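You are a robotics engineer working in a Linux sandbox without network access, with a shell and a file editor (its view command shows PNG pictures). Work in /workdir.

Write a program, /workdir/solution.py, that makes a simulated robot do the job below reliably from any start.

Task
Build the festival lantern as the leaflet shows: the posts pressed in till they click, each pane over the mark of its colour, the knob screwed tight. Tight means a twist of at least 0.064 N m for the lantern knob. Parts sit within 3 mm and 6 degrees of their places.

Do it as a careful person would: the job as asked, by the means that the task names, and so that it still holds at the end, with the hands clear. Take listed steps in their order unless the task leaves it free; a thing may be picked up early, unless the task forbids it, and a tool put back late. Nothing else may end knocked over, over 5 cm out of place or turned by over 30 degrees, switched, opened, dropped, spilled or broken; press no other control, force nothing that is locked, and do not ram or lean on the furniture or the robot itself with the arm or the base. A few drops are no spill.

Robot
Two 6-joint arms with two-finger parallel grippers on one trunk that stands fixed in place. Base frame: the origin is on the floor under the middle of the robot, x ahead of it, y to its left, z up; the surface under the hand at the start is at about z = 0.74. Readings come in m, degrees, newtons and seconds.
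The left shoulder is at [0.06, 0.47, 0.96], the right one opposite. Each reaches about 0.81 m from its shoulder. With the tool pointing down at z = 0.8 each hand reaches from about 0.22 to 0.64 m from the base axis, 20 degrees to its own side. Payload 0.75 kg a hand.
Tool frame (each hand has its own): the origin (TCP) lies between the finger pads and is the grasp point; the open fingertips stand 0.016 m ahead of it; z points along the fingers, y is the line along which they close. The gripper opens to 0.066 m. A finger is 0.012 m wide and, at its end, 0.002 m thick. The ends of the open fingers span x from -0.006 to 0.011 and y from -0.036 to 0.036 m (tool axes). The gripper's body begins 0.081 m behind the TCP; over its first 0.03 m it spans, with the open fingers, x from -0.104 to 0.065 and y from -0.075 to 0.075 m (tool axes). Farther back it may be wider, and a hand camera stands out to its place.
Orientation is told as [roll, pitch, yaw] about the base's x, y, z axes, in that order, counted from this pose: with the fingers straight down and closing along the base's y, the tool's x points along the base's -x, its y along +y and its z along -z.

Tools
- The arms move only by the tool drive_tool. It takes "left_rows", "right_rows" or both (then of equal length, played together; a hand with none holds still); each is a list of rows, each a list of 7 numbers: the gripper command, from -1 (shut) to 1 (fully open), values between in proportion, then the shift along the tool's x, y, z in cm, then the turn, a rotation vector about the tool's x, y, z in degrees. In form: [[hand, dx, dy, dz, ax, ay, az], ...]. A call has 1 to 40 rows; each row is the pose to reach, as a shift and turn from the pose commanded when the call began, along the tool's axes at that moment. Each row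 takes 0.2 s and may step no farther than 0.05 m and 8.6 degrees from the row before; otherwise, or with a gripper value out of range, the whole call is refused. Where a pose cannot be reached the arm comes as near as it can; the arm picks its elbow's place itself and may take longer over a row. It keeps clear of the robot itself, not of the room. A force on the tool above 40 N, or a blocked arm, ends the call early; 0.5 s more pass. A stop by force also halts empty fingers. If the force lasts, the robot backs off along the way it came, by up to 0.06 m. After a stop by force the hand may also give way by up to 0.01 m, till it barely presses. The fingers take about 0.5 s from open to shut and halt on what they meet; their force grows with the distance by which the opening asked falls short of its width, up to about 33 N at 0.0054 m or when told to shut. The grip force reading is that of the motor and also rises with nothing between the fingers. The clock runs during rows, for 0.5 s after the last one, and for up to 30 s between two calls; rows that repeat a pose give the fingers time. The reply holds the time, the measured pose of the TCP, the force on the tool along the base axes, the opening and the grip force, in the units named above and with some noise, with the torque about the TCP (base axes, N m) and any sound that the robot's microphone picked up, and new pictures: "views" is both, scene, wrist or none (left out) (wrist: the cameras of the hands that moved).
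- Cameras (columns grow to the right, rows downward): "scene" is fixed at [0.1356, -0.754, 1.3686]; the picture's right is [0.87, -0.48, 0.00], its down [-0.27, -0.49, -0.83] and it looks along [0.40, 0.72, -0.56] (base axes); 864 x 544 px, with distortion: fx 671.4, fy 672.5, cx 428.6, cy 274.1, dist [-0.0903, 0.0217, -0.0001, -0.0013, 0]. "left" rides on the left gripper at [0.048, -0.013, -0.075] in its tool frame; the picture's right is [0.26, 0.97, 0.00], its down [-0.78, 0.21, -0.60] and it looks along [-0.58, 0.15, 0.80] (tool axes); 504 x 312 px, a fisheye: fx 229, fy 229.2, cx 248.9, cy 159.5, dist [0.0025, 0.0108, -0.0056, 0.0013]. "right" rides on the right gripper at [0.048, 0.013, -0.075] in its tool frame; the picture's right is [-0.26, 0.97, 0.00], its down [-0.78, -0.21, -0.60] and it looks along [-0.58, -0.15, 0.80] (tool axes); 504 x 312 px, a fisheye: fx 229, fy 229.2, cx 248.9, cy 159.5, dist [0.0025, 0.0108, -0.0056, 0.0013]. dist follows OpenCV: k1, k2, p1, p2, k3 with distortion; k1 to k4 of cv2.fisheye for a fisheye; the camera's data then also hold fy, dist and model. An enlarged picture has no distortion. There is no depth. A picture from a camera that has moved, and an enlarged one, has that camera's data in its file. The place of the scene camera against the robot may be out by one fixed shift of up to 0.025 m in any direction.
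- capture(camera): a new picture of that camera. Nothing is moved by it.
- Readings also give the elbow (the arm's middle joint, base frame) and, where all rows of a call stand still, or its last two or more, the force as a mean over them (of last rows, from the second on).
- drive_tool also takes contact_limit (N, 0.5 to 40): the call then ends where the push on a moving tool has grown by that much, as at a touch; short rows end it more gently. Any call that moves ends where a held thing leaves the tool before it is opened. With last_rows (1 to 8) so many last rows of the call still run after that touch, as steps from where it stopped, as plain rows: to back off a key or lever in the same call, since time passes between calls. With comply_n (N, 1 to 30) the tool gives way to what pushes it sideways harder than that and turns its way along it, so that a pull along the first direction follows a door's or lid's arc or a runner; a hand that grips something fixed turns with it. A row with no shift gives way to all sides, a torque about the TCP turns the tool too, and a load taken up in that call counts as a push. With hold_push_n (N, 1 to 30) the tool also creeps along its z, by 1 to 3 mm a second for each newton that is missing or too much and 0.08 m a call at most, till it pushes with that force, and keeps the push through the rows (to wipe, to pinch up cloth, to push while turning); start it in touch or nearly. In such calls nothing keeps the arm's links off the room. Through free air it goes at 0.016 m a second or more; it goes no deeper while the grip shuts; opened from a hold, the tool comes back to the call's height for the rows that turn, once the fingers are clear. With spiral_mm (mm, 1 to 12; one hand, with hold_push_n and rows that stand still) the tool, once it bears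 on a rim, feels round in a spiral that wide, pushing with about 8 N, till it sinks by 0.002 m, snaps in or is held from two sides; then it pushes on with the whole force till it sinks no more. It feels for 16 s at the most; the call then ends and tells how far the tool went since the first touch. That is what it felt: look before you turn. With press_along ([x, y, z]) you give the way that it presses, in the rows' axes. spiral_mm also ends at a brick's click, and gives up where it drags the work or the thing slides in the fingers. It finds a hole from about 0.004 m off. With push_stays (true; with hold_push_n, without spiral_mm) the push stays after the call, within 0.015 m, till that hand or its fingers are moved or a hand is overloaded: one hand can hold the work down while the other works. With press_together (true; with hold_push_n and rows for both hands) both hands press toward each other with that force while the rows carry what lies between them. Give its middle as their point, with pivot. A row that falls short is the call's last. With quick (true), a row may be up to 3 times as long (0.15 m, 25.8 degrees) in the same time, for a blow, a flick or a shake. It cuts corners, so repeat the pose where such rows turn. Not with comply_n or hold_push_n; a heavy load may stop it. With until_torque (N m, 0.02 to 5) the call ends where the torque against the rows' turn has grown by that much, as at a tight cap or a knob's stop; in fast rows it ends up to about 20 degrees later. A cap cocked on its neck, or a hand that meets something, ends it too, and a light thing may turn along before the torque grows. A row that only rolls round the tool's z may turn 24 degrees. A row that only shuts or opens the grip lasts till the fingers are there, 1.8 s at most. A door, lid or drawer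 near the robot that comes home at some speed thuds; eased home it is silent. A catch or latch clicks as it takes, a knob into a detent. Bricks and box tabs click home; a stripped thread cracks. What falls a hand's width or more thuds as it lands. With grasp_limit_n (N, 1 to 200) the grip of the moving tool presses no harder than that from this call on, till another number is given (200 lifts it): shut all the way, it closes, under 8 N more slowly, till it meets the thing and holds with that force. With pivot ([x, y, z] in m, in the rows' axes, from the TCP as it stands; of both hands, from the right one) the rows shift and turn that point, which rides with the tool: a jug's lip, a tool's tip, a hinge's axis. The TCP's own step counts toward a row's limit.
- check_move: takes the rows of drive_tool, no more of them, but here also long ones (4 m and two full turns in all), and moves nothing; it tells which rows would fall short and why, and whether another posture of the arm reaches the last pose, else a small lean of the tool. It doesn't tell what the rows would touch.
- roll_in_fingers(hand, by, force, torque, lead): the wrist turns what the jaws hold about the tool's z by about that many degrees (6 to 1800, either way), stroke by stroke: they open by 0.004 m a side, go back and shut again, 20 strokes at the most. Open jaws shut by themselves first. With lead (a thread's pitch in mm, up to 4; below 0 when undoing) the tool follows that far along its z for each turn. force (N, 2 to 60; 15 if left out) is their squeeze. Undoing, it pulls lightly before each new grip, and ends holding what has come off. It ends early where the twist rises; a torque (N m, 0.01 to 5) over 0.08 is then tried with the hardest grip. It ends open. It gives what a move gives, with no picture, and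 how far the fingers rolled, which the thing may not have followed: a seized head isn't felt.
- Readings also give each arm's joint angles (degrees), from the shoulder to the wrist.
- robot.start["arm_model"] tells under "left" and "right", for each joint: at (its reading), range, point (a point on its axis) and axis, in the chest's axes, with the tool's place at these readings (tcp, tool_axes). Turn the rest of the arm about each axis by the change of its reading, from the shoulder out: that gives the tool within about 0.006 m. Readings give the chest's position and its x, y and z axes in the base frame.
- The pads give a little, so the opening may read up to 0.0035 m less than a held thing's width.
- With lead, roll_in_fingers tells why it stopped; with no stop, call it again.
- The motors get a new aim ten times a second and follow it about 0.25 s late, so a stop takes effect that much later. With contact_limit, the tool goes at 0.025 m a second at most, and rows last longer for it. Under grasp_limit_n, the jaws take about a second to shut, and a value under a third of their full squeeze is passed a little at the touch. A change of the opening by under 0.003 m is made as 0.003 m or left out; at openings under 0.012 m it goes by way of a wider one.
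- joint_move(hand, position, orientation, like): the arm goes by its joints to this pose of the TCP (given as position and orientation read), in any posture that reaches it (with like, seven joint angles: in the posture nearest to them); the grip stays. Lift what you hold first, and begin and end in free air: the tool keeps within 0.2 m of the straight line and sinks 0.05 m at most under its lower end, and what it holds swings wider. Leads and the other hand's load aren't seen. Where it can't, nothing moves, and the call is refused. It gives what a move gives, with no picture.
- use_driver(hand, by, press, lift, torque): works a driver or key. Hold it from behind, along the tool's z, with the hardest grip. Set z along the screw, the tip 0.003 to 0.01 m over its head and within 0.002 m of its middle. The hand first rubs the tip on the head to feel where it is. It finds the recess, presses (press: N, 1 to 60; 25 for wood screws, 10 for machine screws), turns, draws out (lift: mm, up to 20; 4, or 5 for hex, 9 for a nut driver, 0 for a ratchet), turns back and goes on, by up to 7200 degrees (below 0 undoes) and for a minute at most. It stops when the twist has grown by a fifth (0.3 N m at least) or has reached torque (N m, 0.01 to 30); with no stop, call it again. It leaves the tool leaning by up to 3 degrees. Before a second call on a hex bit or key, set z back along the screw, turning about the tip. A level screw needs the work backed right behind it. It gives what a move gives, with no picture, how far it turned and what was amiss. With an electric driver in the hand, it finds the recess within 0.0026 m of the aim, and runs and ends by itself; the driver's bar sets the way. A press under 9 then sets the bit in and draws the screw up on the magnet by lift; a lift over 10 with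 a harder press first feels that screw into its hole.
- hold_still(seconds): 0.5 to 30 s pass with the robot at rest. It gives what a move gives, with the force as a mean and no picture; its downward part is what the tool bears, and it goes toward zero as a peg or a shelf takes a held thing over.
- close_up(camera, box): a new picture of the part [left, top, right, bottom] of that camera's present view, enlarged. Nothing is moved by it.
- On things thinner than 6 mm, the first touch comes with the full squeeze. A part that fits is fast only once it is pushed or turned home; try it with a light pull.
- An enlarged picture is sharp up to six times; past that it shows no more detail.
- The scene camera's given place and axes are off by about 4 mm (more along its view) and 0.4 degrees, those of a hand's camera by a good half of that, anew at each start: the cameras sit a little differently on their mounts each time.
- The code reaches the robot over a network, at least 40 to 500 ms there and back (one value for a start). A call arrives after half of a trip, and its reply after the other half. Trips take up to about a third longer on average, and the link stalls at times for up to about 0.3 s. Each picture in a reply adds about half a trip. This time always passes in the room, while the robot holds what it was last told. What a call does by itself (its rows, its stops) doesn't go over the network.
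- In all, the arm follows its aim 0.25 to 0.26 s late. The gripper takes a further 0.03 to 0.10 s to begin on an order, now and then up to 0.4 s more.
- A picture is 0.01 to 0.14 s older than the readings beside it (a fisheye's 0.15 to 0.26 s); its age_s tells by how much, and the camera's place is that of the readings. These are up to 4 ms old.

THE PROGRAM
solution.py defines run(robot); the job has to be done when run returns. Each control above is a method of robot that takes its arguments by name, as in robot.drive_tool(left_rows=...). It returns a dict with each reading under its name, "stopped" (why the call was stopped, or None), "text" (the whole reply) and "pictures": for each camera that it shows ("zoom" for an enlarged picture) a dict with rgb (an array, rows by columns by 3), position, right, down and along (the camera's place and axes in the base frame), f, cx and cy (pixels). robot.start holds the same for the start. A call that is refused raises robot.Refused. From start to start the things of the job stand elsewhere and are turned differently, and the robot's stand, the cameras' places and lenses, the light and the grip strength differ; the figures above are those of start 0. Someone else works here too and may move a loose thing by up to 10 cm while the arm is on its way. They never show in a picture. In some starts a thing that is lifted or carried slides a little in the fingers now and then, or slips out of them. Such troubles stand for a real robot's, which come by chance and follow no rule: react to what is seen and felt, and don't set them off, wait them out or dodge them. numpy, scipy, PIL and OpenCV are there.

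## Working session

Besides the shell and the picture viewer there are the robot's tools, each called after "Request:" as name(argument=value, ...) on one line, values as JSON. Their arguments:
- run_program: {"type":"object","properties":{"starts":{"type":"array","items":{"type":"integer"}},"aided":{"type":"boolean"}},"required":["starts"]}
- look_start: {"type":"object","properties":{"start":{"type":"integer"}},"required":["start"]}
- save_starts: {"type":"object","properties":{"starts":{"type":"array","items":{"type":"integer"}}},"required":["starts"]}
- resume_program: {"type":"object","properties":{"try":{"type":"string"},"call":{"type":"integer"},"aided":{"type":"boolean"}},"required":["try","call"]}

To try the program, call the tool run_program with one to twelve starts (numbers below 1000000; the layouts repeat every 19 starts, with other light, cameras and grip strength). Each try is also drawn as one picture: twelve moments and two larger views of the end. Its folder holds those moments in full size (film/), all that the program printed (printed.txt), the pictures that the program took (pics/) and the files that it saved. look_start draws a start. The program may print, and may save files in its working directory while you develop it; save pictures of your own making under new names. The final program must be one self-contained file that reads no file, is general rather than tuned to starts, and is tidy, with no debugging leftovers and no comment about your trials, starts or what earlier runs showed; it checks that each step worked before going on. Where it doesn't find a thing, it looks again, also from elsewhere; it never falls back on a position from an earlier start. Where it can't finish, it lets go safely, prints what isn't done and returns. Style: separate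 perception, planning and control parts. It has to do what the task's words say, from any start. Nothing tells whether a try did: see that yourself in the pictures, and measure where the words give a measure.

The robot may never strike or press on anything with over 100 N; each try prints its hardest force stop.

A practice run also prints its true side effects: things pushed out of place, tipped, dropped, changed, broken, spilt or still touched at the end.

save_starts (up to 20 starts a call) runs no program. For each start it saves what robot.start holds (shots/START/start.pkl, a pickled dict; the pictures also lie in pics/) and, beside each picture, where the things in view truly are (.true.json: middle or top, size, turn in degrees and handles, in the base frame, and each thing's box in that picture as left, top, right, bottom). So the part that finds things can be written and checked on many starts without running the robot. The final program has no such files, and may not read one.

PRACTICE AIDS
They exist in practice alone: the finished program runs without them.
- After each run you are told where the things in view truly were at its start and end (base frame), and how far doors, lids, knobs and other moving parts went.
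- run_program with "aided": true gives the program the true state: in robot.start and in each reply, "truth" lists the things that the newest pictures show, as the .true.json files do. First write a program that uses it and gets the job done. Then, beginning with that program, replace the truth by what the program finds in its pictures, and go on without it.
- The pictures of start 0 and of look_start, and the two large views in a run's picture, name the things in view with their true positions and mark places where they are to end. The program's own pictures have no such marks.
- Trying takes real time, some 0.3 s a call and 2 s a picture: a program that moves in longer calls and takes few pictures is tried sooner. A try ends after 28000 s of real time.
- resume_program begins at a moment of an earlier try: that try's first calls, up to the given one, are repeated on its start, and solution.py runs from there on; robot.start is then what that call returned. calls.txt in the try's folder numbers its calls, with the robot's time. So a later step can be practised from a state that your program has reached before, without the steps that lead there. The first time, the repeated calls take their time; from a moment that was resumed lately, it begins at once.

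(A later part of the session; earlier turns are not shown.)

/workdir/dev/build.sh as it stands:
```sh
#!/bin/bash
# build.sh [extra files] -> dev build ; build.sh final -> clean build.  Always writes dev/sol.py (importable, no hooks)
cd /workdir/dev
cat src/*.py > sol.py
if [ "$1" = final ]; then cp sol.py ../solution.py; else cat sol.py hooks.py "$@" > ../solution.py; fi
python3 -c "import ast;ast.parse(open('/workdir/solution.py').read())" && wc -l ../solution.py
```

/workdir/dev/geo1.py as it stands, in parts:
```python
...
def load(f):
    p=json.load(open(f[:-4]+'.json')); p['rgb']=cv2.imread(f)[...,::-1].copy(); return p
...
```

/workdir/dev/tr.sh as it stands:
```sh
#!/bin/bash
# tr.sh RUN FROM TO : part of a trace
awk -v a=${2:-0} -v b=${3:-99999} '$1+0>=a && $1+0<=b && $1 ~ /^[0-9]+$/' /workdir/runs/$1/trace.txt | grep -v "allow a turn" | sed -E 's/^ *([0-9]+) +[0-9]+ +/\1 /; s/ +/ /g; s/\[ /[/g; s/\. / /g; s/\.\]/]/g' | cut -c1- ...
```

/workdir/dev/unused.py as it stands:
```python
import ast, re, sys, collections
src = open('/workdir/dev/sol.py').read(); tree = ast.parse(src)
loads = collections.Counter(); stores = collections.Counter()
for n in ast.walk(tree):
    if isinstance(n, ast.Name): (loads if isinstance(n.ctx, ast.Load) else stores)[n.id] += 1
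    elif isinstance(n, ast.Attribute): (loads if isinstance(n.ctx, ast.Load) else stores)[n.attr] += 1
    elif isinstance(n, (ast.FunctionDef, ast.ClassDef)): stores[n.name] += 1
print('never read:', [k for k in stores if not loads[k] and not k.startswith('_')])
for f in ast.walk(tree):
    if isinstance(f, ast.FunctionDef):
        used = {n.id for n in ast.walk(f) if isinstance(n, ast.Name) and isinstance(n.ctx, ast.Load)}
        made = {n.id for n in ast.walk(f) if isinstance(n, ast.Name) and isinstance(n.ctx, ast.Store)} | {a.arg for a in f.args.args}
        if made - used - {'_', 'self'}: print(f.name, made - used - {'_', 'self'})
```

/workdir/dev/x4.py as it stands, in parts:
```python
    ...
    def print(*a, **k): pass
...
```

Request:
run_program(starts=[188,166,171,179], aided=true)

```text
start 188: the program ran to its end; ended at 1070 s after 519 calls; force stops 0; side effects: lantern knob is still touched; picture: runs/040_start188/film.png
truly, at the start (base frame, m): lantern base middle [0.355, -0.099, 0.751], turned 87.0 degrees; electric candle middle [0.397, -0.257, 0.773], turned -108.0 degrees; pink lantern pane middle [0.361, 0.26, 0.796], turned -95.0 degrees; orange lantern pane middle [0.224, 0.271, 0.796], turned -95.0 degrees; teal lantern pane middle [0.407, 0.257, 0.796], turned -95.0 degrees; pink lantern pane middle [0.453, 0.253, 0.796], turned -95.0 degrees; orange lantern pane middle [0.315, 0.264, 0.796], turned -95.0 degrees; teal lantern pane middle [0.27, 0.268, 0.796], turned -95.0 degrees; lantern crown ring middle [0.262, -0.34, 0.757], turned -90.0 degrees; lantern dome middle [0.411, -0.365, 0.777], turned 117.0 degrees; lantern post middle [0.214, 0.152, 0.81], turned -95.0 degrees; lantern post middle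 [0.26, 0.148, 0.81], turned -95.0 degrees; lantern post middle [0.306, 0.144, 0.81], turned -95.0 degrees; lantern post middle [0.352, 0.141, 0.81], turned -95.0 degrees; lantern post middle [0.397, 0.137, 0.81], turned -95.0 degrees; lantern post middle [0.443, 0.133, 0.81], turned -95.0 degrees
truly, at the end (base frame, m): lantern base middle [0.317, -0.017, 0.751], turned 34.0 degrees; electric candle middle [0.316, -0.017, 0.784], turned -14.0 degrees; pink lantern pane middle [0.361, 0.26, 0.796], turned -95.0 degrees; orange lantern pane middle [0.224, 0.271, 0.796], turned -95.0 degrees; teal lantern pane middle [0.407, 0.257, 0.796], turned -95.0 degrees; pink lantern pane middle [0.453, 0.253, 0.796], turned -95.0 degrees; orange lantern pane middle [0.315, 0.264, 0.796], turned -95.0 degrees; teal lantern pane middle [0.27, 0.268, 0.796], turned -95.0 degrees; lantern crown ring middle [0.317, -0.019, 0.768], turned -86.0 degrees; lantern dome middle [0.456, -0.073, 0.772], turned 97.0 degrees; lantern post middle [0.214, 0.152, 0.81], turned -95.0 degrees; lantern post middle [0.26, 0.148, 0.81], turned -95.0 degrees; lantern post middle [0.306, 0.144, 0.81], turned -95.0 degrees; lantern post middle [0.352, 0.141, 0.81], turned -95.0 degrees; lantern post middle [0.397, 0.137, 0.81], turned -95.0 degrees; lantern post middle [0.443, 0.133, 0.81], turned -95.0 degrees
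left to do 0 []
real 1032 s pics 161 cpu 224

start 166: the program ran to its end; ended at 918 s after 402 calls; force stops 0; side effects: none; picture: runs/040_start166/film.png
truly, at the start (base frame, m): lantern base middle [0.425, -0.002, 0.751], turned 30.0 degrees; electric candle middle [0.686, -0.346, 0.769], turned 154.0 degrees; pink lantern pane middle [0.462, 0.315, 0.796], turned -99.0 degrees; orange lantern pane middle [0.325, 0.336, 0.796], turned -99.0 degrees; teal lantern pane middle [0.507, 0.308, 0.796], turned -99.0 degrees; pink lantern pane middle [0.553, 0.301, 0.796], turned -99.0 degrees; orange lantern pane middle [0.416, 0.322, 0.796], turned -99.0 degrees; teal lantern pane middle [0.371, 0.329, 0.796], turned -99.0 degrees; lantern crown ring middle [0.362, -0.29, 0.757], turned -90.0 degrees; lantern dome middle [0.498, -0.29, 0.776], turned -90.0 degrees; lantern post middle [0.307, 0.217, 0.81], turned -99.0 degrees; lantern post middle [0.353, 0.21, 0.81], turned -99.0 degrees; lantern post middle [0.398, 0.203, 0.81], turned -99.0 degrees; lantern post middle [0.444, 0.196, 0.81], turned -99.0 degrees; lantern post middle [0.489, 0.189, 0.81], turned -99.0 degrees; lantern post middle [0.535, 0.183, 0.81], turned -99.0 degrees
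truly, at the end (base frame, m): lantern base middle [0.309, -0.018, 0.751], turned 28.0 degrees; pink lantern pane middle [0.462, 0.315, 0.796], turned -99.0 degrees; orange lantern pane middle [0.325, 0.336, 0.796], turned -99.0 degrees; teal lantern pane middle [0.507, 0.308, 0.796], turned -99.0 degrees; pink lantern pane middle [0.553, 0.301, 0.796], turned -99.0 degrees; orange lantern pane middle [0.416, 0.322, 0.796], turned -99.0 degrees; teal lantern pane middle [0.371, 0.329, 0.796], turned -99.0 degrees; lantern crown ring middle [0.31, -0.02, 0.767], turned -92.0 degrees; lantern dome middle [0.451, -0.069, 0.772], turned 70.0 degrees; lantern post middle [0.307, 0.217, 0.81], turned -99.0 degrees; lantern post middle [0.353, 0.21, 0.81], turned -99.0 degrees; lantern post middle [0.398, 0.203, 0.81], turned -99.0 degrees; lantern post middle [0.444, 0.196, 0.81], turned -99.0 degrees; lantern post middle [0.489, 0.189, 0.81], turned -99.0 degrees; lantern post middle [0.535, 0.183, 0.81], turned -99.0 degrees; lantern knob middle [0.496, -0.424, 0.75], turned 157.0 degrees
left to do 0 []
real 854 s pics 132 cpu 165

start 171: the program ran to its end; ended at 1116 s after 538 calls; force stops 0; side effects: lantern knob is still touched; picture: runs/040_start171/film.png
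truly, at the start (base frame, m): lantern base middle [0.466, 0.046, 0.751], turned -140.0 degrees; electric candle middle [0.555, -0.152, 0.773], turned -90.0 degrees; pink lantern pane middle [0.514, 0.369, 0.796], turned -92.0 degrees; orange lantern pane middle [0.376, 0.373, 0.796], turned -92.0 degrees; teal lantern pane middle [0.56, 0.367, 0.796], turned -92.0 degrees; pink lantern pane middle [0.606, 0.366, 0.796], turned -92.0 degrees; orange lantern pane middle [0.468, 0.37, 0.796], turned -92.0 degrees; teal lantern pane middle [0.422, 0.371, 0.796], turned -92.0 degrees; lantern crown ring middle [0.412, -0.24, 0.757], turned -90.0 degrees; lantern dome middle [0.556, -0.291, 0.776], turned 67.0 degrees; lantern post middle [0.373, 0.253, 0.81], turned -92.0 degrees; lantern post middle [0.419, 0.251, 0.81], turned -92.0 degrees; lantern post middle [0.465, 0.25, 0.81], turned -92.0 degrees; lantern post middle [0.511, 0.249, 0.81], turned -92.0 degrees; lantern post middle [0.557, 0.247, 0.81], turned -92.0 degrees; lantern post middle [0.603, 0.246, 0.81], turned -92.0 degrees
truly, at the end (base frame, m): lantern base middle [0.343, -0.023, 0.751], turned -150.0 degrees; electric candle middle [0.343, -0.023, 0.783], turned -60.0 degrees; pink lantern pane middle [0.514, 0.369, 0.796], turned -92.0 degrees; orange lantern pane middle [0.376, 0.373, 0.796], turned -92.0 degrees; teal lantern pane middle [0.56, 0.367, 0.796], turned -92.0 degrees; pink lantern pane middle [0.606, 0.366, 0.796], turned -92.0 degrees; orange lantern pane middle [0.468, 0.37, 0.796], turned -92.0 degrees; teal lantern pane middle [0.422, 0.371, 0.796], turned -92.0 degrees; lantern crown ring middle [0.343, -0.023, 0.768], turned -91.0 degrees; lantern dome middle [0.532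, -0.187, 0.767], turned -82.0 degrees; lantern post middle [0.373, 0.253, 0.81], turned -92.0 degrees; lantern post middle [0.419, 0.251, 0.81], turned -92.0 degrees; lantern post middle [0.465, 0.25, 0.81], turned -92.0 degrees; lantern post middle [0.511, 0.249, 0.81], turned -92.0 degrees; lantern post middle [0.557, 0.247, 0.81], turned -92.0 degrees; lantern post middle [0.603, 0.246, 0.81], turned -92.0 degrees
left to do 0 []
real 1052 s pics 181 cpu 252

start 179: the program ran to its end; ended at 924 s after 468 calls; force stops 0; side effects: lantern knob is still touched; picture: runs/040_start179/film.png
truly, at the start (base frame, m): lantern base middle [0.404, 0.092, 0.751], turned 29.0 degrees; electric candle middle [0.666, -0.153, 0.769], turned -180.0 degrees; pink lantern pane middle [0.45, 0.417, 0.796], turned -89.0 degrees; orange lantern pane middle [0.312, 0.414, 0.796], turned -89.0 degrees; teal lantern pane middle [0.496, 0.417, 0.796], turned -89.0 degrees; pink lantern pane middle [0.542, 0.418, 0.796], turned -89.0 degrees; orange lantern pane middle [0.404, 0.416, 0.796], turned -89.0 degrees; teal lantern pane middle [0.358, 0.415, 0.796], turned -89.0 degrees; lantern crown ring middle [0.362, -0.19, 0.757], turned -90.0 degrees; lantern dome middle [0.376, -0.371, 0.772], turned -39.0 degrees; lantern post middle [0.314, 0.294, 0.81], turned -89.0 degrees; lantern post middle [0.36, 0.295, 0.81], turned -89.0 degrees; lantern post middle [0.406, 0.296, 0.81], turned -89.0 degrees; lantern post middle [0.452, 0.297, 0.81], turned -89.0 degrees; lantern post middle [0.498, 0.297, 0.81], turned -89.0 degrees; lantern post middle [0.544, 0.298, 0.81], turned -89.0 degrees
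truly, at the end (base frame, m): lantern base middle [0.295, 0.027, 0.751], turned 28.0 degrees; electric candle middle [0.295, 0.027, 0.783], turned -52.0 degrees; pink lantern pane middle [0.45, 0.417, 0.796], turned -89.0 degrees; orange lantern pane middle [0.312, 0.414, 0.796], turned -89.0 degrees; teal lantern pane middle [0.496, 0.417, 0.796], turned -89.0 degrees; pink lantern pane middle [0.542, 0.418, 0.796], turned -89.0 degrees; orange lantern pane middle [0.404, 0.416, 0.796], turned -89.0 degrees; teal lantern pane middle [0.358, 0.415, 0.796], turned -89.0 degrees; lantern crown ring middle [0.294, 0.026, 0.767], turned -32.0 degrees; lantern dome middle [0.434, -0.027, 0.775], turned 72.0 degrees; lantern post middle [0.314, 0.294, 0.81], turned -89.0 degrees; lantern post middle [0.36, 0.295, 0.81], turned -89.0 degrees; lantern post middle [0.406, 0.296, 0.81], turned -89.0 degrees; lantern post middle [0.452, 0.297, 0.81], turned -89.0 degrees; lantern post middle [0.498, 0.297, 0.81], turned -89.0 degrees; lantern post middle [0.544, 0.298, 0.81], turned -89.0 degrees
left to do 0 []
real 878 s pics 146 cpu 201
```

```bash
cd /workdir && for s in 188 166 171 179; do echo == $s; cut -c1-260 runs/040_start$s/drops.txt; done
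```

```text
== 188
(123, 'dome', 78, ([338, -323, 767], 132), 'OK', [132])
(183, 'dome', 79, ([349, -316, 767], 132), 'OK', [131])
(252, 'knob', [353, -511, 924], None, 'OK', [0])
(285, 'knob', [360, -507, 918], None, 'OK', [126])
(343, 'knob', [351, -401, 988], None, 'OK', [1])
(376, 'knob', [361, -408, 985], None, 'OK', [89])
(432, 'knob', [351, -512, 842], None, 'OK', [1])
(467, 'knob', [342, -404, 985], None, 'OK', [89])
== 166
(126, 'dome', 78, ([440, -334, 767], 132), 'OK', [132])
(182, 'dome', 79, ([421, -327, 772], 124), 'OK', [123])
(251, 'knob', [505, -459, 936], None, 'OK', [1])
(283, 'knob', [504, -458, 970], None, 'OK', [1])
(315, 'knob', [513, -457, 960], None, 'OK', [1])
(347, 'knob', [514, -455, 823], None, 'OK', [87])
(400, 'knob', 'FAILED', 'stopped in row 2 (right hand): the held thing left the tool; the commanded pose is now the measured one')
== 171
(128, 'dome', 77, ([481, -230, 767], 132))
(220, 'dome', 'FAILED', "[131, 'the fingers cannot get at th', 132, 'the fingers cannot get at th', 131, 'the fingers cannot get at th', 131, 'the fingers cannot get at th', 1")
(236, 'knob', [529, -389, 837], None, 'OK', [0])
(269, 'knob', [534, -392, 972], None, 'OK', [2])
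(304, 'knob', [502, -328, 981], None, 'OK', [1])
(337, 'knob', [473, -264, 981], None, 'OK', [126, 'the fingers missed the knob', 2])
(426, 'knob', [527, -378, 779], None, 'OK', [0])
(458, 'knob', [525, -379, 980], None, 'OK', [125, 'the fingers missed the knob', 1])
== 179
(123, 'dome', 77, ([307, -324, 768], 124), 'OK', [123])
(182, 'dome', 75, ([309, -366, 772], 0), 'OK', [1])
(229, 'knob', [457, -200, 846], None, 'OK', [0])
(262, 'knob', [438, -178, 985], None, 'OK', [89])
(317, 'knob', [464, -185, 945], None, 'OK', [1])
(349, 'knob', [510, -152, 972], None, 'OK', [88])
(406, 'knob', [460, -203, 843], None, 'OK', [0])
(439, 'knob', [461, -200, 830], None, 'OK', [0])
```

```bash
cd /workdir && dev/build.sh && python3 dev/unused.py; grep -n '.\{121,\}' dev/sol.py; grep -n "knob" runs/040_start166/trace.txt | tail -5 | cut -c1-200
```

```text
2603 ../solution.py
never read: ['run']
467:    "lying dome": Pattern([("red", 38, band(0, 18), 0.5), ("red", 38, band(0, 36), 0.5), ("red", 38, band(50, 62), -1)]),
3793: 390   886    fit#3386 knob pic 390 share 0.35 n 19 [ 2.4  3.7 -0.3 -0.8  0.4  0.5] at [ 499.7 -454.6  758.3]
3794: 390   886  > approach right knob 0.0440 0.0384
3796: 392   900   fit#3387 knob pic 392 share 0.81 n 59 [ 0.5  0.3  0.4 -0.  -1.1  0. ] at [ 504.9 -458.3  742.5]
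3802: 396   908  > pick_up right knob 0.0250
3805: 399   912 fit#3388 knob pic 399 share 0.84 n 47 [ 0.1  0.4 -0.7  0.7 -0.5  0.1] at [ 504.5 -457.2  767.9]
```

Request:
run_program(starts=[198,217,196,197,199,200])

```text
start 198: the program ran to its end; ended at 1332 s after 708 calls; force stops 0; side effects: none; picture: runs/041_start198/film.png
truly, at the start (base frame, m): lantern base middle [0.404, 0.092, 0.751], turned 29.0 degrees; electric candle middle [0.666, -0.153, 0.769], turned -180.0 degrees; pink lantern pane middle [0.45, 0.416, 0.796], turned -89.0 degrees; orange lantern pane middle [0.312, 0.414, 0.796], turned -89.0 degrees; teal lantern pane middle [0.496, 0.417, 0.796], turned -89.0 degrees; pink lantern pane middle [0.542, 0.418, 0.796], turned -89.0 degrees; orange lantern pane middle [0.404, 0.416, 0.796], turned -89.0 degrees; teal lantern pane middle [0.358, 0.415, 0.796], turned -89.0 degrees; lantern crown ring middle [0.362, -0.19, 0.757], turned -90.0 degrees; lantern dome middle [0.376, -0.371, 0.772], turned -40.0 degrees; lantern post middle [0.314, 0.294, 0.81], turned -89.0 degrees; lantern post middle [0.36, 0.295, 0.81], turned -89.0 degrees; lantern post middle [0.406, 0.296, 0.81], turned -89.0 degrees; lantern post middle [0.452, 0.297, 0.81], turned -89.0 degrees; lantern post middle [0.498, 0.297, 0.81], turned -89.0 degrees; lantern post middle [0.544, 0.298, 0.81], turned -89.0 degrees
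truly, at the end (base frame, m): lantern base middle [0.294, 0.026, 0.751], turned -156.0 degrees; electric candle middle [0.294, 0.026, 0.784], turned 124.0 degrees; pink lantern pane middle [0.263, -0.018, 0.814], turned 145.0 degrees; orange lantern pane middle [0.315, -0.024, 0.814], turned -156.0 degrees; teal lantern pane middle [0.241, 0.032, 0.814], turned -96.0 degrees; pink lantern pane middle [0.325, 0.069, 0.814], turned -36.0 degrees; orange lantern pane middle [0.272, 0.075, 0.814], turned 24.0 degrees; teal lantern pane middle [0.348, 0.02, 0.814], turned 84.0 degrees; lantern crown ring middle [0.294, 0.026, 0.873], turned -36.0 degrees; lantern dome middle [0.294, 0.028, 0.904], turned -2.0 degrees; lantern post middle [0.3, 0.087, 0.813], turned 25.0 degrees; lantern post middle [0.244, 0.062, 0.813], turned 24.0 degrees; lantern post middle [0.35, 0.051, 0.813], turned 25.0 degrees; lantern post middle [0.237, 0.0, 0.813], turned 24.0 degrees; lantern post middle [0.287, -0.036, 0.813], turned 23.0 degrees; lantern post middle [0.344, -0.011, 0.813], turned 24.0 degrees
The lantern is built and its knob is tight.
left to do 0 []
real 1638 s pics 176 cpu 86

start 217: the program ran to its end; ended at 1271 s after 726 calls; force stops 0; side effects: none; picture: runs/041_start217/film.png
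truly, at the start (base frame, m): lantern base middle [0.404, 0.092, 0.751], turned 29.0 degrees; electric candle middle [0.666, -0.153, 0.769], turned -180.0 degrees; pink lantern pane middle [0.45, 0.416, 0.796], turned -89.0 degrees; orange lantern pane middle [0.312, 0.414, 0.796], turned -89.0 degrees; teal lantern pane middle [0.496, 0.417, 0.796], turned -89.0 degrees; pink lantern pane middle [0.542, 0.418, 0.796], turned -89.0 degrees; orange lantern pane middle [0.404, 0.416, 0.796], turned -89.0 degrees; teal lantern pane middle [0.358, 0.415, 0.796], turned -89.0 degrees; lantern crown ring middle [0.362, -0.19, 0.757], turned -90.0 degrees; lantern dome middle [0.376, -0.371, 0.772], turned -40.0 degrees; lantern post middle [0.314, 0.294, 0.81], turned -89.0 degrees; lantern post middle [0.36, 0.295, 0.81], turned -89.0 degrees; lantern post middle [0.406, 0.296, 0.81], turned -89.0 degrees; lantern post middle [0.452, 0.297, 0.81], turned -89.0 degrees; lantern post middle [0.498, 0.297, 0.81], turned -89.0 degrees; lantern post middle [0.544, 0.298, 0.81], turned -89.0 degrees
truly, at the end (base frame, m): lantern base middle [0.297, 0.026, 0.751], turned -152.0 degrees; electric candle middle [0.297, 0.026, 0.783], turned 128.0 degrees; pink lantern pane middle [0.268, -0.019, 0.814], turned 148.0 degrees; orange lantern pane middle [0.323, -0.021, 0.814], turned 28.0 degrees; teal lantern pane middle [0.243, 0.029, 0.814], turned -92.0 degrees; pink lantern pane middle [0.326, 0.071, 0.814], turned -32.0 degrees; orange lantern pane middle [0.272, 0.074, 0.814], turned -152.0 degrees; teal lantern pane middle [0.35, 0.024, 0.814], turned 87.0 degrees; lantern crown ring middle [0.297, 0.027, 0.873], turned -32.0 degrees; lantern dome middle [0.296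, 0.029, 0.904], turned -1.0 degrees; lantern post middle [0.299, 0.088, 0.813], turned 27.0 degrees; lantern post middle [0.244, 0.059, 0.813], turned 27.0 degrees; lantern post middle [0.352, 0.055, 0.813], turned 27.0 degrees; lantern post middle [0.242, -0.002, 0.813], turned 27.0 degrees; lantern post middle [0.349, -0.007, 0.813], turned 27.0 degrees; lantern post middle [0.294, -0.036, 0.813], turned 28.0 degrees
The lantern is built and its knob is tight.
left to do 0 ['587:stopped in row 5 (right hand): the held thing left the tool; the commanded pose is now the measured one']
real 1609 s pics 176 cpu 98

start 196: the program ran to its end; ended at 1216 s after 664 calls; force stops 0; side effects: none; picture: runs/041_start196/film.png
truly, at the start (base frame, m): lantern base middle [0.387, -0.153, 0.751], turned 13.0 degrees; electric candle middle [0.604, -0.514, 0.769], turned -167.0 degrees; pink lantern pane middle [0.4, 0.188, 0.796], turned -85.0 degrees; orange lantern pane middle [0.263, 0.175, 0.796], turned -85.0 degrees; teal lantern pane middle [0.446, 0.193, 0.796], turned -85.0 degrees; pink lantern pane middle [0.492, 0.197, 0.796], turned -85.0 degrees; orange lantern pane middle [0.354, 0.184, 0.796], turned -85.0 degrees; teal lantern pane middle [0.309, 0.18, 0.796], turned -85.0 degrees; lantern crown ring middle [0.312, -0.44, 0.757], turned -90.0 degrees; lantern dome middle [0.448, -0.44, 0.776], turned -90.0 degrees; lantern post middle [0.274, 0.056, 0.81], turned -85.0 degrees; lantern post middle [0.32, 0.06, 0.81], turned -85.0 degrees; lantern post middle [0.366, 0.064, 0.81], turned -85.0 degrees; lantern post middle [0.411, 0.069, 0.81], turned -85.0 degrees; lantern post middle [0.457, 0.073, 0.81], turned -85.0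 degrees; lantern post middle [0.503, 0.077, 0.81], turned -85.0 degrees
truly, at the end (base frame, m): lantern base middle [0.297, -0.077, 0.751], turned -123.0 degrees; pink lantern pane middle [0.294, -0.131, 0.814], turned 177.0 degrees; orange lantern pane middle [0.342, -0.106, 0.814], turned 57.0 degrees; teal lantern pane middle [0.249, -0.101, 0.814], turned -63.0 degrees; pink lantern pane middle [0.299, -0.023, 0.814], turned -3.0 degrees; orange lantern pane middle [0.253, -0.048, 0.814], turned -123.0 degrees; teal lantern pane middle [0.345, -0.053, 0.814], turned 117.0 degrees; lantern crown ring middle [0.297, -0.078, 0.873], turned -63.0 degrees; lantern dome middle [0.296, -0.079, 0.904], turned -150.0 degrees; lantern post middle [0.269, -0.022, 0.813], turned -3.0 degrees; lantern post middle [0.235, -0.074, 0.813], turned 117.0 degrees; lantern post middle [0.264, -0.129, 0.813], turned 57.0 degrees; lantern post middle [0.359, -0.08, 0.813], turned -3.0 degrees; lantern post middle [0.326, -0.132, 0.813], turned 118.0 degrees; lantern knob middle [0.296, -0.079, 0.938], turned -85.0 degrees; blue roof tray middle [0.365, -0.44, 0.746], turned -90.0 degrees
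The lantern is built and its knob is tight.
left to do 0 []
real 1509 s pics 159 cpu 82

start 197: the program ran to its end; ended at 1082 s after 681 calls; force stops 0; side effects: none; picture: runs/041_start197/film.png
truly, at the start (base frame, m): lantern base middle [0.289, -0.085, 0.751], turned -21.0 degrees; electric candle middle [0.54, -0.349, 0.769], turned -47.0 degrees; pink lantern pane middle [0.363, 0.277, 0.796], turned -92.0 degrees; orange lantern pane middle [0.225, 0.282, 0.796], turned -92.0 degrees; teal lantern pane middle [0.409, 0.275, 0.796], turned -92.0 degrees; pink lantern pane middle [0.455, 0.273, 0.796], turned -92.0 degrees; orange lantern pane middle [0.317, 0.278, 0.796], turned -92.0 degrees; teal lantern pane middle [0.271, 0.28, 0.796], turned -92.0 degrees; lantern crown ring middle [0.262, -0.34, 0.757], turned -90.0 degrees; lantern dome middle [0.398, -0.34, 0.776], turned -90.0 degrees; lantern post middle [0.22, 0.162, 0.81], turned -92.0 degrees; lantern post middle [0.266, 0.16, 0.81], turned -92.0 degrees; lantern post middle [0.312, 0.158, 0.81], turned -92.0 degrees; lantern post middle [0.358, 0.157, 0.81], turned -92.0 degrees; lantern post middle [0.404, 0.155, 0.81], turned -92.0 degrees; lantern post middle [0.45, 0.153, 0.81], turned -92.0 degrees
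truly, at the end (base frame, m): lantern base middle [0.287, -0.03, 0.751], turned -159.0 degrees; pink lantern pane middle [0.253, -0.071, 0.814], turned 140.0 degrees; orange lantern pane middle [0.306, -0.08, 0.814], turned -159.0 degrees; teal lantern pane middle [0.234, -0.02, 0.814], turned -100.0 degrees; pink lantern pane middle [0.321, 0.012, 0.814], turned -39.0 degrees; orange lantern pane middle [0.269, 0.021, 0.814], turned 20.0 degrees; teal lantern pane middle [0.34, -0.039, 0.814], turned 81.0 degrees; lantern crown ring middle [0.287, -0.029, 0.873], turned -39.0 degrees; lantern dome middle [0.285, -0.029, 0.904], turned -75.0 degrees; lantern post middle [0.297, 0.031, 0.813], turned 21.0 degrees; lantern post middle [0.239, 0.01, 0.813], turned 22.0 degrees; lantern post middle [0.345, -0.008, 0.813], turned 21.0 degrees; lantern post middle [0.229, -0.052, 0.813], turned 20.0 degrees; lantern post middle [0.335, -0.069, 0.813], turned 20.0 degrees; lantern post middle [0.277, -0.091, 0.813], turned 80.0 degrees; lantern knob middle [0.285, -0.029, 0.938], turned 174.0 degrees
The lantern is built and its knob is tight.
left to do 0 ['53:the base is not where it was']
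real 1368 s pics 165 cpu 85

start 199: the program ran to its end; ended at 1058 s after 661 calls; force stops 0; side effects: none; picture: runs/041_start199/film.png
truly, at the start (base frame, m): lantern base middle [0.282, -0.071, 0.751], turned 20.0 degrees; electric candle middle [0.483, -0.266, 0.769], turned 124.0 degrees; pink lantern pane middle [0.361, 0.22, 0.796], turned -92.0 degrees; orange lantern pane middle [0.223, 0.225, 0.796], turned -92.0 degrees; teal lantern pane middle [0.407, 0.218, 0.796], turned -92.0 degrees; pink lantern pane middle [0.453, 0.216, 0.796], turned -92.0 degrees; orange lantern pane middle [0.315, 0.222, 0.796], turned -92.0 degrees; teal lantern pane middle [0.269, 0.224, 0.796], turned -92.0 degrees; lantern crown ring middle [0.262, -0.39, 0.757], turned -90.0 degrees; lantern dome middle [0.398, -0.39, 0.776], turned -90.0 degrees; lantern post middle [0.218, 0.105, 0.81], turned -92.0 degrees; lantern post middle [0.264, 0.104, 0.81], turned -92.0 degrees; lantern post middle [0.31, 0.102, 0.81], turned -92.0 degrees; lantern post middle [0.356, 0.1, 0.81], turned -92.0 degrees; lantern post middle [0.402, 0.098, 0.81], turned -92.0 degrees; lantern post middle [0.448, 0.096, 0.81], turned -92.0 degrees
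truly, at the end (base frame, m): lantern base middle [0.292, -0.043, 0.751], turned -160.0 degrees; electric candle middle [0.292, -0.043, 0.783], turned -16.0 degrees; pink lantern pane middle [0.257, -0.084, 0.814], turned 140.0 degrees; orange lantern pane middle [0.31, -0.094, 0.814], turned 20.0 degrees; teal lantern pane middle [0.239, -0.033, 0.814], turned -100.0 degrees; pink lantern pane middle [0.326, -0.001, 0.814], turned -40.0 degrees; orange lantern pane middle [0.273, 0.007, 0.814], turned 20.0 degrees; teal lantern pane middle [0.344, -0.053, 0.814], turned 81.0 degrees; lantern crown ring middle [0.292, -0.044, 0.873], turned -40.0 degrees; lantern dome middle [0.291, -0.045, 0.904], turned -57.0 degrees; lantern post middle [0.244, -0.003, 0.813], turned 21.0 degrees; lantern post middle [0.302, 0.018, 0.813], turned 20.0 degrees; lantern post middle [0.233, -0.064, 0.813], turned 19.0 degrees; lantern post middle [0.35, -0.022, 0.813], turned 20.0 degrees; lantern post middle [0.281, -0.104, 0.813], turned 19.0 degrees; lantern post middle [0.339, -0.083, 0.813], turned 80.0 degrees
The lantern is built and its knob is tight.
left to do 0 []
real 1328 s pics 161 cpu 82

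start 200: the program ran to its end; ended at 1084 s after 684 calls; force stops 0; side effects: none; picture: runs/041_start200/film.png
truly, at the start (base frame, m): lantern base middle [0.301, -0.003, 0.751], turned -170.0 degrees; electric candle middle [0.536, -0.252, 0.769], turned 10.0 degrees; pink lantern pane middle [0.404, 0.312, 0.796], turned -92.0 degrees; orange lantern pane middle [0.266, 0.317, 0.796], turned -92.0 degrees; teal lantern pane middle [0.45, 0.31, 0.796], turned -92.0 degrees; pink lantern pane middle [0.495, 0.308, 0.796], turned -92.0 degrees; orange lantern pane middle [0.358, 0.314, 0.796], turned -92.0 degrees; teal lantern pane middle [0.312, 0.315, 0.796], turned -92.0 degrees; lantern crown ring middle [0.312, -0.29, 0.757], turned -90.0 degrees; lantern dome middle [0.456, -0.365, 0.777], turned 155.0 degrees; lantern post middle [0.261, 0.197, 0.81], turned -92.0 degrees; lantern post middle [0.307, 0.195, 0.81], turned -92.0 degrees; lantern post middle [0.353, 0.194, 0.81], turned -92.0 degrees; lantern post middle [0.399, 0.192, 0.81], turned -92.0 degrees; lantern post middle [0.445, 0.19, 0.81], turned -92.0 degrees; lantern post middle [0.491, 0.188, 0.81], turned -92.0 degrees
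truly, at the end (base frame, m): lantern base middle [0.299, -0.008, 0.751], turned 22.0 degrees; electric candle middle [0.299, -0.008, 0.783], turned -128.0 degrees; pink lantern pane middle [0.266, -0.05, 0.814], turned 143.0 degrees; orange lantern pane middle [0.319, -0.058, 0.814], turned -158.0 degrees; teal lantern pane middle [0.246, 0.0, 0.814], turned -98.0 degrees; pink lantern pane middle [0.331, 0.034, 0.814], turned -38.0 degrees; orange lantern pane middle [0.278, 0.042, 0.814], turned 22.0 degrees; teal lantern pane middle [0.352, -0.016, 0.814], turned 82.0 degrees; lantern crown ring middle [0.299, -0.009, 0.873], turned -38.0 degrees; lantern dome middle [0.3, -0.01, 0.904], turned 139.0 degrees; lantern post middle [0.308, 0.053, 0.813], turned 22.0 degrees; lantern post middle [0.25, 0.03, 0.813], turned 22.0 degrees; lantern post middle [0.241, -0.031, 0.813], turned 22.0 degrees; lantern post middle [0.356, 0.015, 0.813], turned 22.0 degrees; lantern post middle [0.348, -0.046, 0.813], turned 22.0 degrees; lantern post middle [0.29, -0.069, 0.813], turned 82.0 degrees
The lantern is built and its knob is tight.
left to do 0 ['66:the lantern did not follow the hand']
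real 1373 s pics 163 cpu 83
```

```bash
cd /workdir; for s in 198 217; do echo == $s; awk '/> tighten_knob/{f=1} f' runs/041_start$s/trace.txt | grep -E "screw|knob_gap [0-9-]|grasp|! " | cut -c1-170; done
```

```text
== 198
 627  1171  > grasp left knob 0.0440 0.0385
 636  1195  screw False force 9.0 q -165 z 952.4
 640  1200  < knob_gap 0.0073
 644  1211  screw False force 9.0 q -165 z 950.4
 648  1216  < knob_gap 0.0064
 652  1227  screw False force 9.0 q -164 z 947.9
 656  1233  < knob_gap 0.0052
 663  1249  screw False force 9.0 q -165 z 949.4
 667  1255  < knob_gap 0.0037
 672  1267  screw False force 9.0 q -165 z 947.1
 676  1273  < knob_gap 0.0027
 680  1284  screw False force 9.0 q -164 z 944.7
 684  1289  < knob_gap 0.0016
 687  1298   ! drive_tool stopped in row 16 (left hand): the torque grew by the amount asked; the commanded pose is now the measured one {}
 688  1299  screw True force 9.0 q -42 z 943.7
 692  1304  < knob_gap 0.0011
 697  1313   ! drive_tool stopped in row 3 (left hand): the torque grew by the amount asked; the commanded pose is now the measured one {}
 698  1315  screw True force 9.0 q 163 z 943.9
 702  1317  < knob_gap 0.0012
 705  1323 CKPT screwing the knob tight
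== 217
 641  1112  > grasp left knob 0.0440 0.0385
 653  1138  screw False force 9.0 q -165 z 949.0
 657  1143  < knob_gap 0.0063
 662  1156  screw False force 9.0 q -165 z 950.1
 666  1162  < knob_gap 0.0064
 671  1174  screw False force 10.5 q -164 z 949.1
 675  1179  < knob_gap 0.0052
 680  1192  screw False force 10.5 q -165 z 949.7
 684  1197  < knob_gap 0.0037
 688  1207  screw False force 10.5 q -165 z 946.6
 692  1212  < knob_gap 0.0029
 697  1225  screw False force 10.5 q -165 z 947.5
 701  1230  < knob_gap 0.0019
 705  1239   ! drive_tool stopped in row 16 (left hand): the torque grew by the amount asked; the commanded pose is now the measured one {}
 706  1240  screw True force 10.5 q -55 z 943.9
 710  1245  < knob_gap 0.0013
 715  1254   ! drive_tool stopped in row 4 (left hand): the torque grew by the amount asked; the commanded pose is now the measured one {}
 716  1255  screw True force 10.5 q 157 z 944.0
 720  1257  < knob_gap 0.0014
 723  1262 CKPT screwing the knob tight
```

View /workdir/runs/041_start198/film.png

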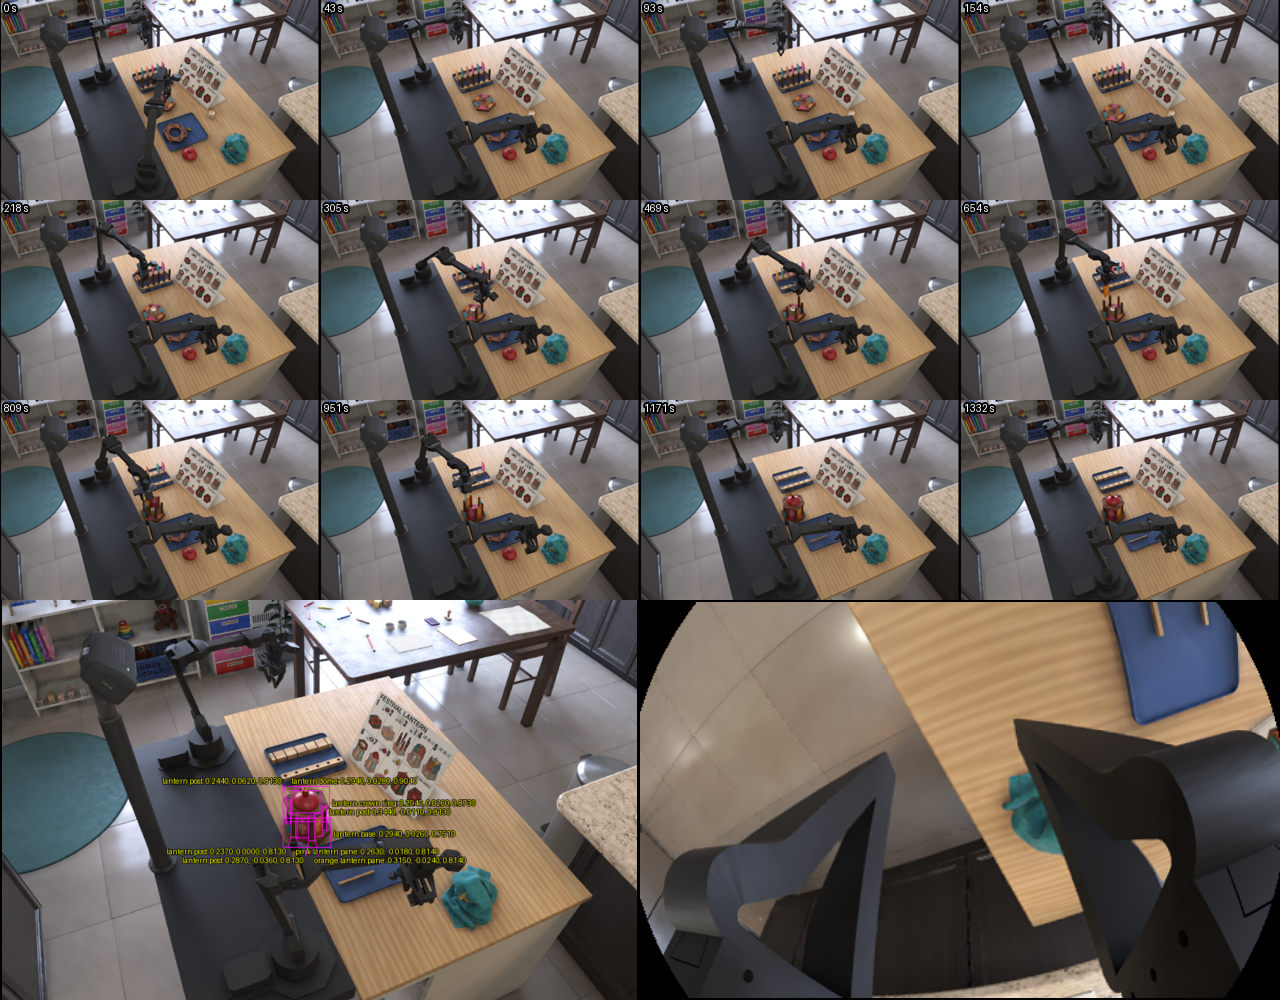

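```bash
cd /workdir && python3 - <<'E'
import pickle,sys
sys.path.insert(0,'dev')
for s in (198,217,196,197,199,200):
    L=pickle.load(open(f'runs/041_start{s}/log.pkl','rb'))['log']
    out=[]
    for i,(n,k,r) in enumerate(L):
        if 'until_torque' in k:
            side='left' if 'left_rows' in k else 'right'
            out.append('%.2f%s'%(r[side+'_ft_torque'][2],'*' if r['stopped'] else ''))
    print(s,side,out)
E
W=150 dev/tr.sh 041_start197 50 62 | head -40; echo; W=150 dev/tr.sh 041_start200 55 72 | head -50; echo;  W=150 dev/tr.sh 041_start217 584 590 | head -20
```

```text
198 left ['0.02', '-0.01', '0.03', '0.03', '0.02', '0.02', '-0.03*', '-0.11*']
217 left ['-0.01', '0.02', '0.00', '0.02', '0.02', '0.01', '-0.05*', '-0.13*']
196 right ['-0.01', '0.00', '0.01', '0.04', '-0.02', '0.02', '0.10', '-0.11*', '-0.10*']
197 right ['-0.02', '0.03', '0.01', '0.03', '0.03', '0.02', '-0.01*', '-0.09*']
199 right ['0.02', '0.04', '-0.01', '0.04', '0.02', '0.03', '0.01*', '-0.07*']
200 right ['0.02', '0.01', '0.03', '0.03', '0.01', '0.04', '-0.02*', '0.02*']
50 fit#41 candle pic 50 share 0.89 n 43 [1.3 0.9 -0.1 0.2 -1 0 ] at [549.3 -344.8 740.7]
50 < recognise True
50 > recognise right knob
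50 fit#42 knob pic 46 share 0.73 n 56 [-3.1 0.2 -0.4 -0 -0 -0 ] at [395.9 -515.8 739.6]
51 fit#43 knob pic 51 share 0.61 n 45 [-0.8 1.2 1.9 -0.7 0.8 0 ] at [395.1 -514.6 741.5]
51 < recognise True
51 CKPT looking over the table
51 > fetch_base
51 > haul
51 > grasp right base 0.0660 0.0400
51 > approach right base 0.0660 0.0400
52 go [329.9 -119.1 815.2] [54 30 97 -5 55 13]
53 fit#44 base pic 53 share 0.11 n 26 [0.7 2.5 -0.6 0 -0 2 ] at [297.9 -80.4 761.6]
53 RAISE Upset the base is not where it was
53 > take_stock
54 creep 4 miss [-0.7 0.3 0.8 -0.1 0.1 0 ] F [0.1 -0.4 -3 ] op 66.0
55 go [248.3 -165.6 950.8] [60 -3 116 -5 58 0]
56 fit#45 base pic 56 share 0.10 n 29 [0.5 -1.1 0 0 0 -0.7] at [297.6 -84 762.3]
56 > search right
57 go [242.4 -172.6 1037.7] [60 -1 97 -5 86 0]
58 > recognise right base
58 fit#46 base pic 58 share 0.82 n 249 [2.2 -0.9 -0.9 -0.1 0.1 -1.5] at [371.2 -96.9 761.1]
58 fit#47 base pic 58 share 0.26 n 76 [-2.7 1.4 -0.4 0 -0 -0.2] at [375.3 -112.6 761.6]
58 fit#48 base pic 58 share 0.16 n 34 [-1.5 -0.2 -0.8 -0 -0 1.1] at [697.5 -522.2 761.2]
59 fit#49 base pic 59 share 0.97 n 294 [0.1 1.6 0.9 0.1 -0.1 0.1] at [371.2 -95.3 762 ]
59 < recognise True
59 > fetch_base
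59 > haul
59 > grasp right base 0.0660 0.0400
59 > approach right base 0.0660 0.0400
60 go [403 -131 816.2] [46 37 85 -5 60 4]
61 fit#50 base pic 61 share 0.97 n 230 [0.7 -2.2 0.7 0.1 -0 0 ] at [371.9 -97.5 762.7]
62 creep 3 miss [-0.3 -0.3 1 0.3 -0.2 0.2] F [0.4 0.2 1.5] op 66.0

55 go [333.8 22.8 819.3] [57 43 72 2 64 8]
56 fit#44 base pic 56 share 0.94 n 220 [-0.3 -0.6 -0.7 0 0 -0.1] at [293.5 -3.9 762.1]
57 creep 4 miss [-0.1 0.9 -1.6 0.1 -0.2 0.1] F [-0.9 0.2 0.6] op 66.1
58 creep 3 miss [-1 1 -0.2 0.4 0.3 -0.2] F [-2.2 2.5 2.5] op 66.1
58 > close_in left
60 settle miss 0.42 calls 2 wl -0.19 q [57 46 72 2 60 7]
61 sink [1.5 -3.3 7.8] F [-1.4 2.5 8.2]
62 move_fingers op 0.0 f 21
64 move_fingers op 65.8 f 0
65 creep 6 miss [-0 0.4 -1 0.4 0.2 0 ] F [2 -1.8 -1.4] op 65.8
65 > find_hauled_lantern left 1.0000
66 fit#45 base pic 66 share 0.06 n 13 [-0.9 -2.1 0.2 -0 0 -0.3] at [291.6 -4.7 762.3]
66 fit#46 base pic 66 share 0.07 n 16 [1.9 -1.3 0 -0 -0 0.8] at [291.1 1 762.1]
66 fit#47 base pic 66 share 0.07 n 16 [-0.7 0.4 0.2 -0 0 0.3] at [285.8 8 762.4]
66 RAISE Upset the lantern did not follow the hand
66 > take_stock
67 creep 4 miss [-0.4 0.9 -1.8 0.2 0 0.1] F [0.1 -0.3 -2.5] op 65.8
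68 go [249.5 83.8 947.3] [63 10 99 2 59 -1]
69 fit#48 base pic 69 share 0.06 n 16 [-1.5 -0.2 0.1 -0 -0 1 ] at [292 -4.1 762.2]
69 > search left
70 go [246.9 90.2 1038 ] [63 13 78 2 88 -1]
71 > recognise left base
71 fit#49 base pic 71 share 0.77 n 237 [0.8 0.3 -0.4 0 0.1 2.4] at [354.8 45.3 761.6]
71 fit#50 base pic 71 share 0.15 n 13 [-0.1 0.3 0 -0 -0 0.3] at [548.9 402.3 762 ]
72 fit#51 base pic 72 share 0.94 n 285 [1.1 -0.3 1 -0 0.1 0.1] at [355.9 45 762.6]
72 < recognise True
72 > fetch_base
72 > haul
72 > grasp left base 0.0660 0.0400
72 > approach left base 0.0660 0.0400

584 settle miss 1.10 calls 2 wl -0.30 q [33 35 95 4 40 -7]
585 sink [-1.4 0.2 0.9] F [-0.2 -0.6 1.2]
585 > pick_up right knob 0.0250
586 move_fingers op 22.7 f 33
587 ! drive_tool stopped in row 5 (right hand): the held thing left the tool; the commanded pose is now the measured one {}
587 RAISE Upset stopped in row 5 (right hand): the held thing left the tool; the commanded pose is now the measured one
587 > take_stock
588 move_fingers op 20.0 f 0
589 creep 4 miss [0.5 -1.2 -0.3 -0.4 0.2 -0.3] F [0 0 -2.8] op 20.0
```

```bash
cd /workdir && cat dev/x_knob.py; ls runs | grep -E "^01[5-8]"; for r in 017_start1 018_start1; do ls runs/$r; cut -c1-200 runs/$r/printed.txt | head -60; done
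```

```text
def _roll(arm, angle, step=22 * DEG, **options):
    count = int(np.ceil(abs(angle - arm.aim[5]) / step))
    turns = np.linspace(0, angle - arm.aim[5], count + 1)[1:]
    sense = np.sign(arm.chain.links(arm.aim)[1][5] @ arm.commanded[:3, 2])
    reply = arm.robot.drive_tool(**{arm.side + '_rows': [[arm.grip, 0, 0, 0, 0, 0, float(sense * t / DEG)] for t in turns]}, **options)
    arm.absorb(reply)
    tr('roll aim %.1f q %.2f' % (angle / DEG, arm.q[5] / DEG), 'Tz %.3f' % (np.array(reply['right_ft_torque']) @ arm.measured[:3, 2]), 'F', reply['right_force'], 'tcp', arm.pose[:3, 3] * 1e3, 'op %.1f' % (arm.opening * 1e3),
       [(t['centre'][2], t['yaw']) for t in (ROBOT.truth or []) if t['name'][8:] in ('knob', 'dome', 'crown ring')])
    if reply['stopped']:
        arm.recommand(arm.chain.read_pose(arm.q - arm.lag.mean(0)))
    else:
        arm.aim = np.r_[arm.aim[:5], angle]; arm.commanded = arm.chain.read_pose(arm.aim)
    return reply['stopped']

def _set_knob(self):
    arm = self.look.call("right")
    seat = self.dome.local @ shift(z=STUD_TOP - 2 * MM)
    self.take(arm, self.knob, seat)
    seat = self.line_up(arm, self.knob, seat)
    self.enter(arm, self.knob, seat)
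    arm.press(apply(self.knob.local, [0, 0, 0]), [2])
    tr('knob', self.knob.position * 1e3, 'dome', self.dome.position * 1e3, arm.chain.limits[5] / DEG)
    sense = np.sign(arm.chain.links(arm.aim)[1][5] @ arm.commanded[:3, 2])
    def stroke(force, torque, step, span):
        start = arm.eased_aim()
        push = -arm.chain.jacobian(arm.q, arm.pose[:3, 3])[2] * force / STIFFNESS
        arm.drive([start + push * s for s in (.33, .66, 1)])
        tr('pushed', force, torque, arm.pose[:3, 3] * 1e3, arm.reply['right_force'])
        stopped = _roll(arm, min(arm.aim[5] + span * DEG, 165 * DEG), step * DEG, until_torque=torque)
        arm.relax()
        arm.move_fingers(0.036)
        _roll(arm, -165 * DEG)
        arm.move_fingers(0)
        return stopped
    for i in range(10):
        if stroke(8, .1, 15, 330): break
    arm.move_fingers(0.036); arm.close_up(apply(self.dome.pose, lathe([(0.03, 0.03), (0.03, 0.09)]))); arm.move_fingers(0)
    for force, torque in ((8, .07), (8, .1), (8, .14), (8, .2), (13, .14), (13, .2), (13, .28), (18, .28), (18, .4)):
        stroke(force, torque, 4, 48)
    arm.move_fingers(0.05)
    self.knob.put(self.dome.pose @ shift(z=NECK_TOP), self.base)
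    arm.slide(shift(z=0.04) @ arm.pose)
    arm.slide(shift(z=-0.01) @ arm.pose)
    arm.anchor(); tr('anchored', arm.pose[:3, 3] * 1e3, (arm.q - arm.aim) / DEG * 10)
    arm.slide(shift(z=0.01) @ arm.pose)
    arm.slide(shift(z=-0.01) @ arm.pose)
Job.set_knob = _set_knob
015_start1
016_start1
017_start1
018_start1
calls.txt
film.png
log.pkl
printed.txt
solution.py
trace.txt
left to do 0 []
real 1355 s pics 5 cpu 7
calls.txt
film.png
log.pkl
printed.txt
solution.py
trace.txt
left to do 0 []
real 849 s pics 22 cpu 25
```

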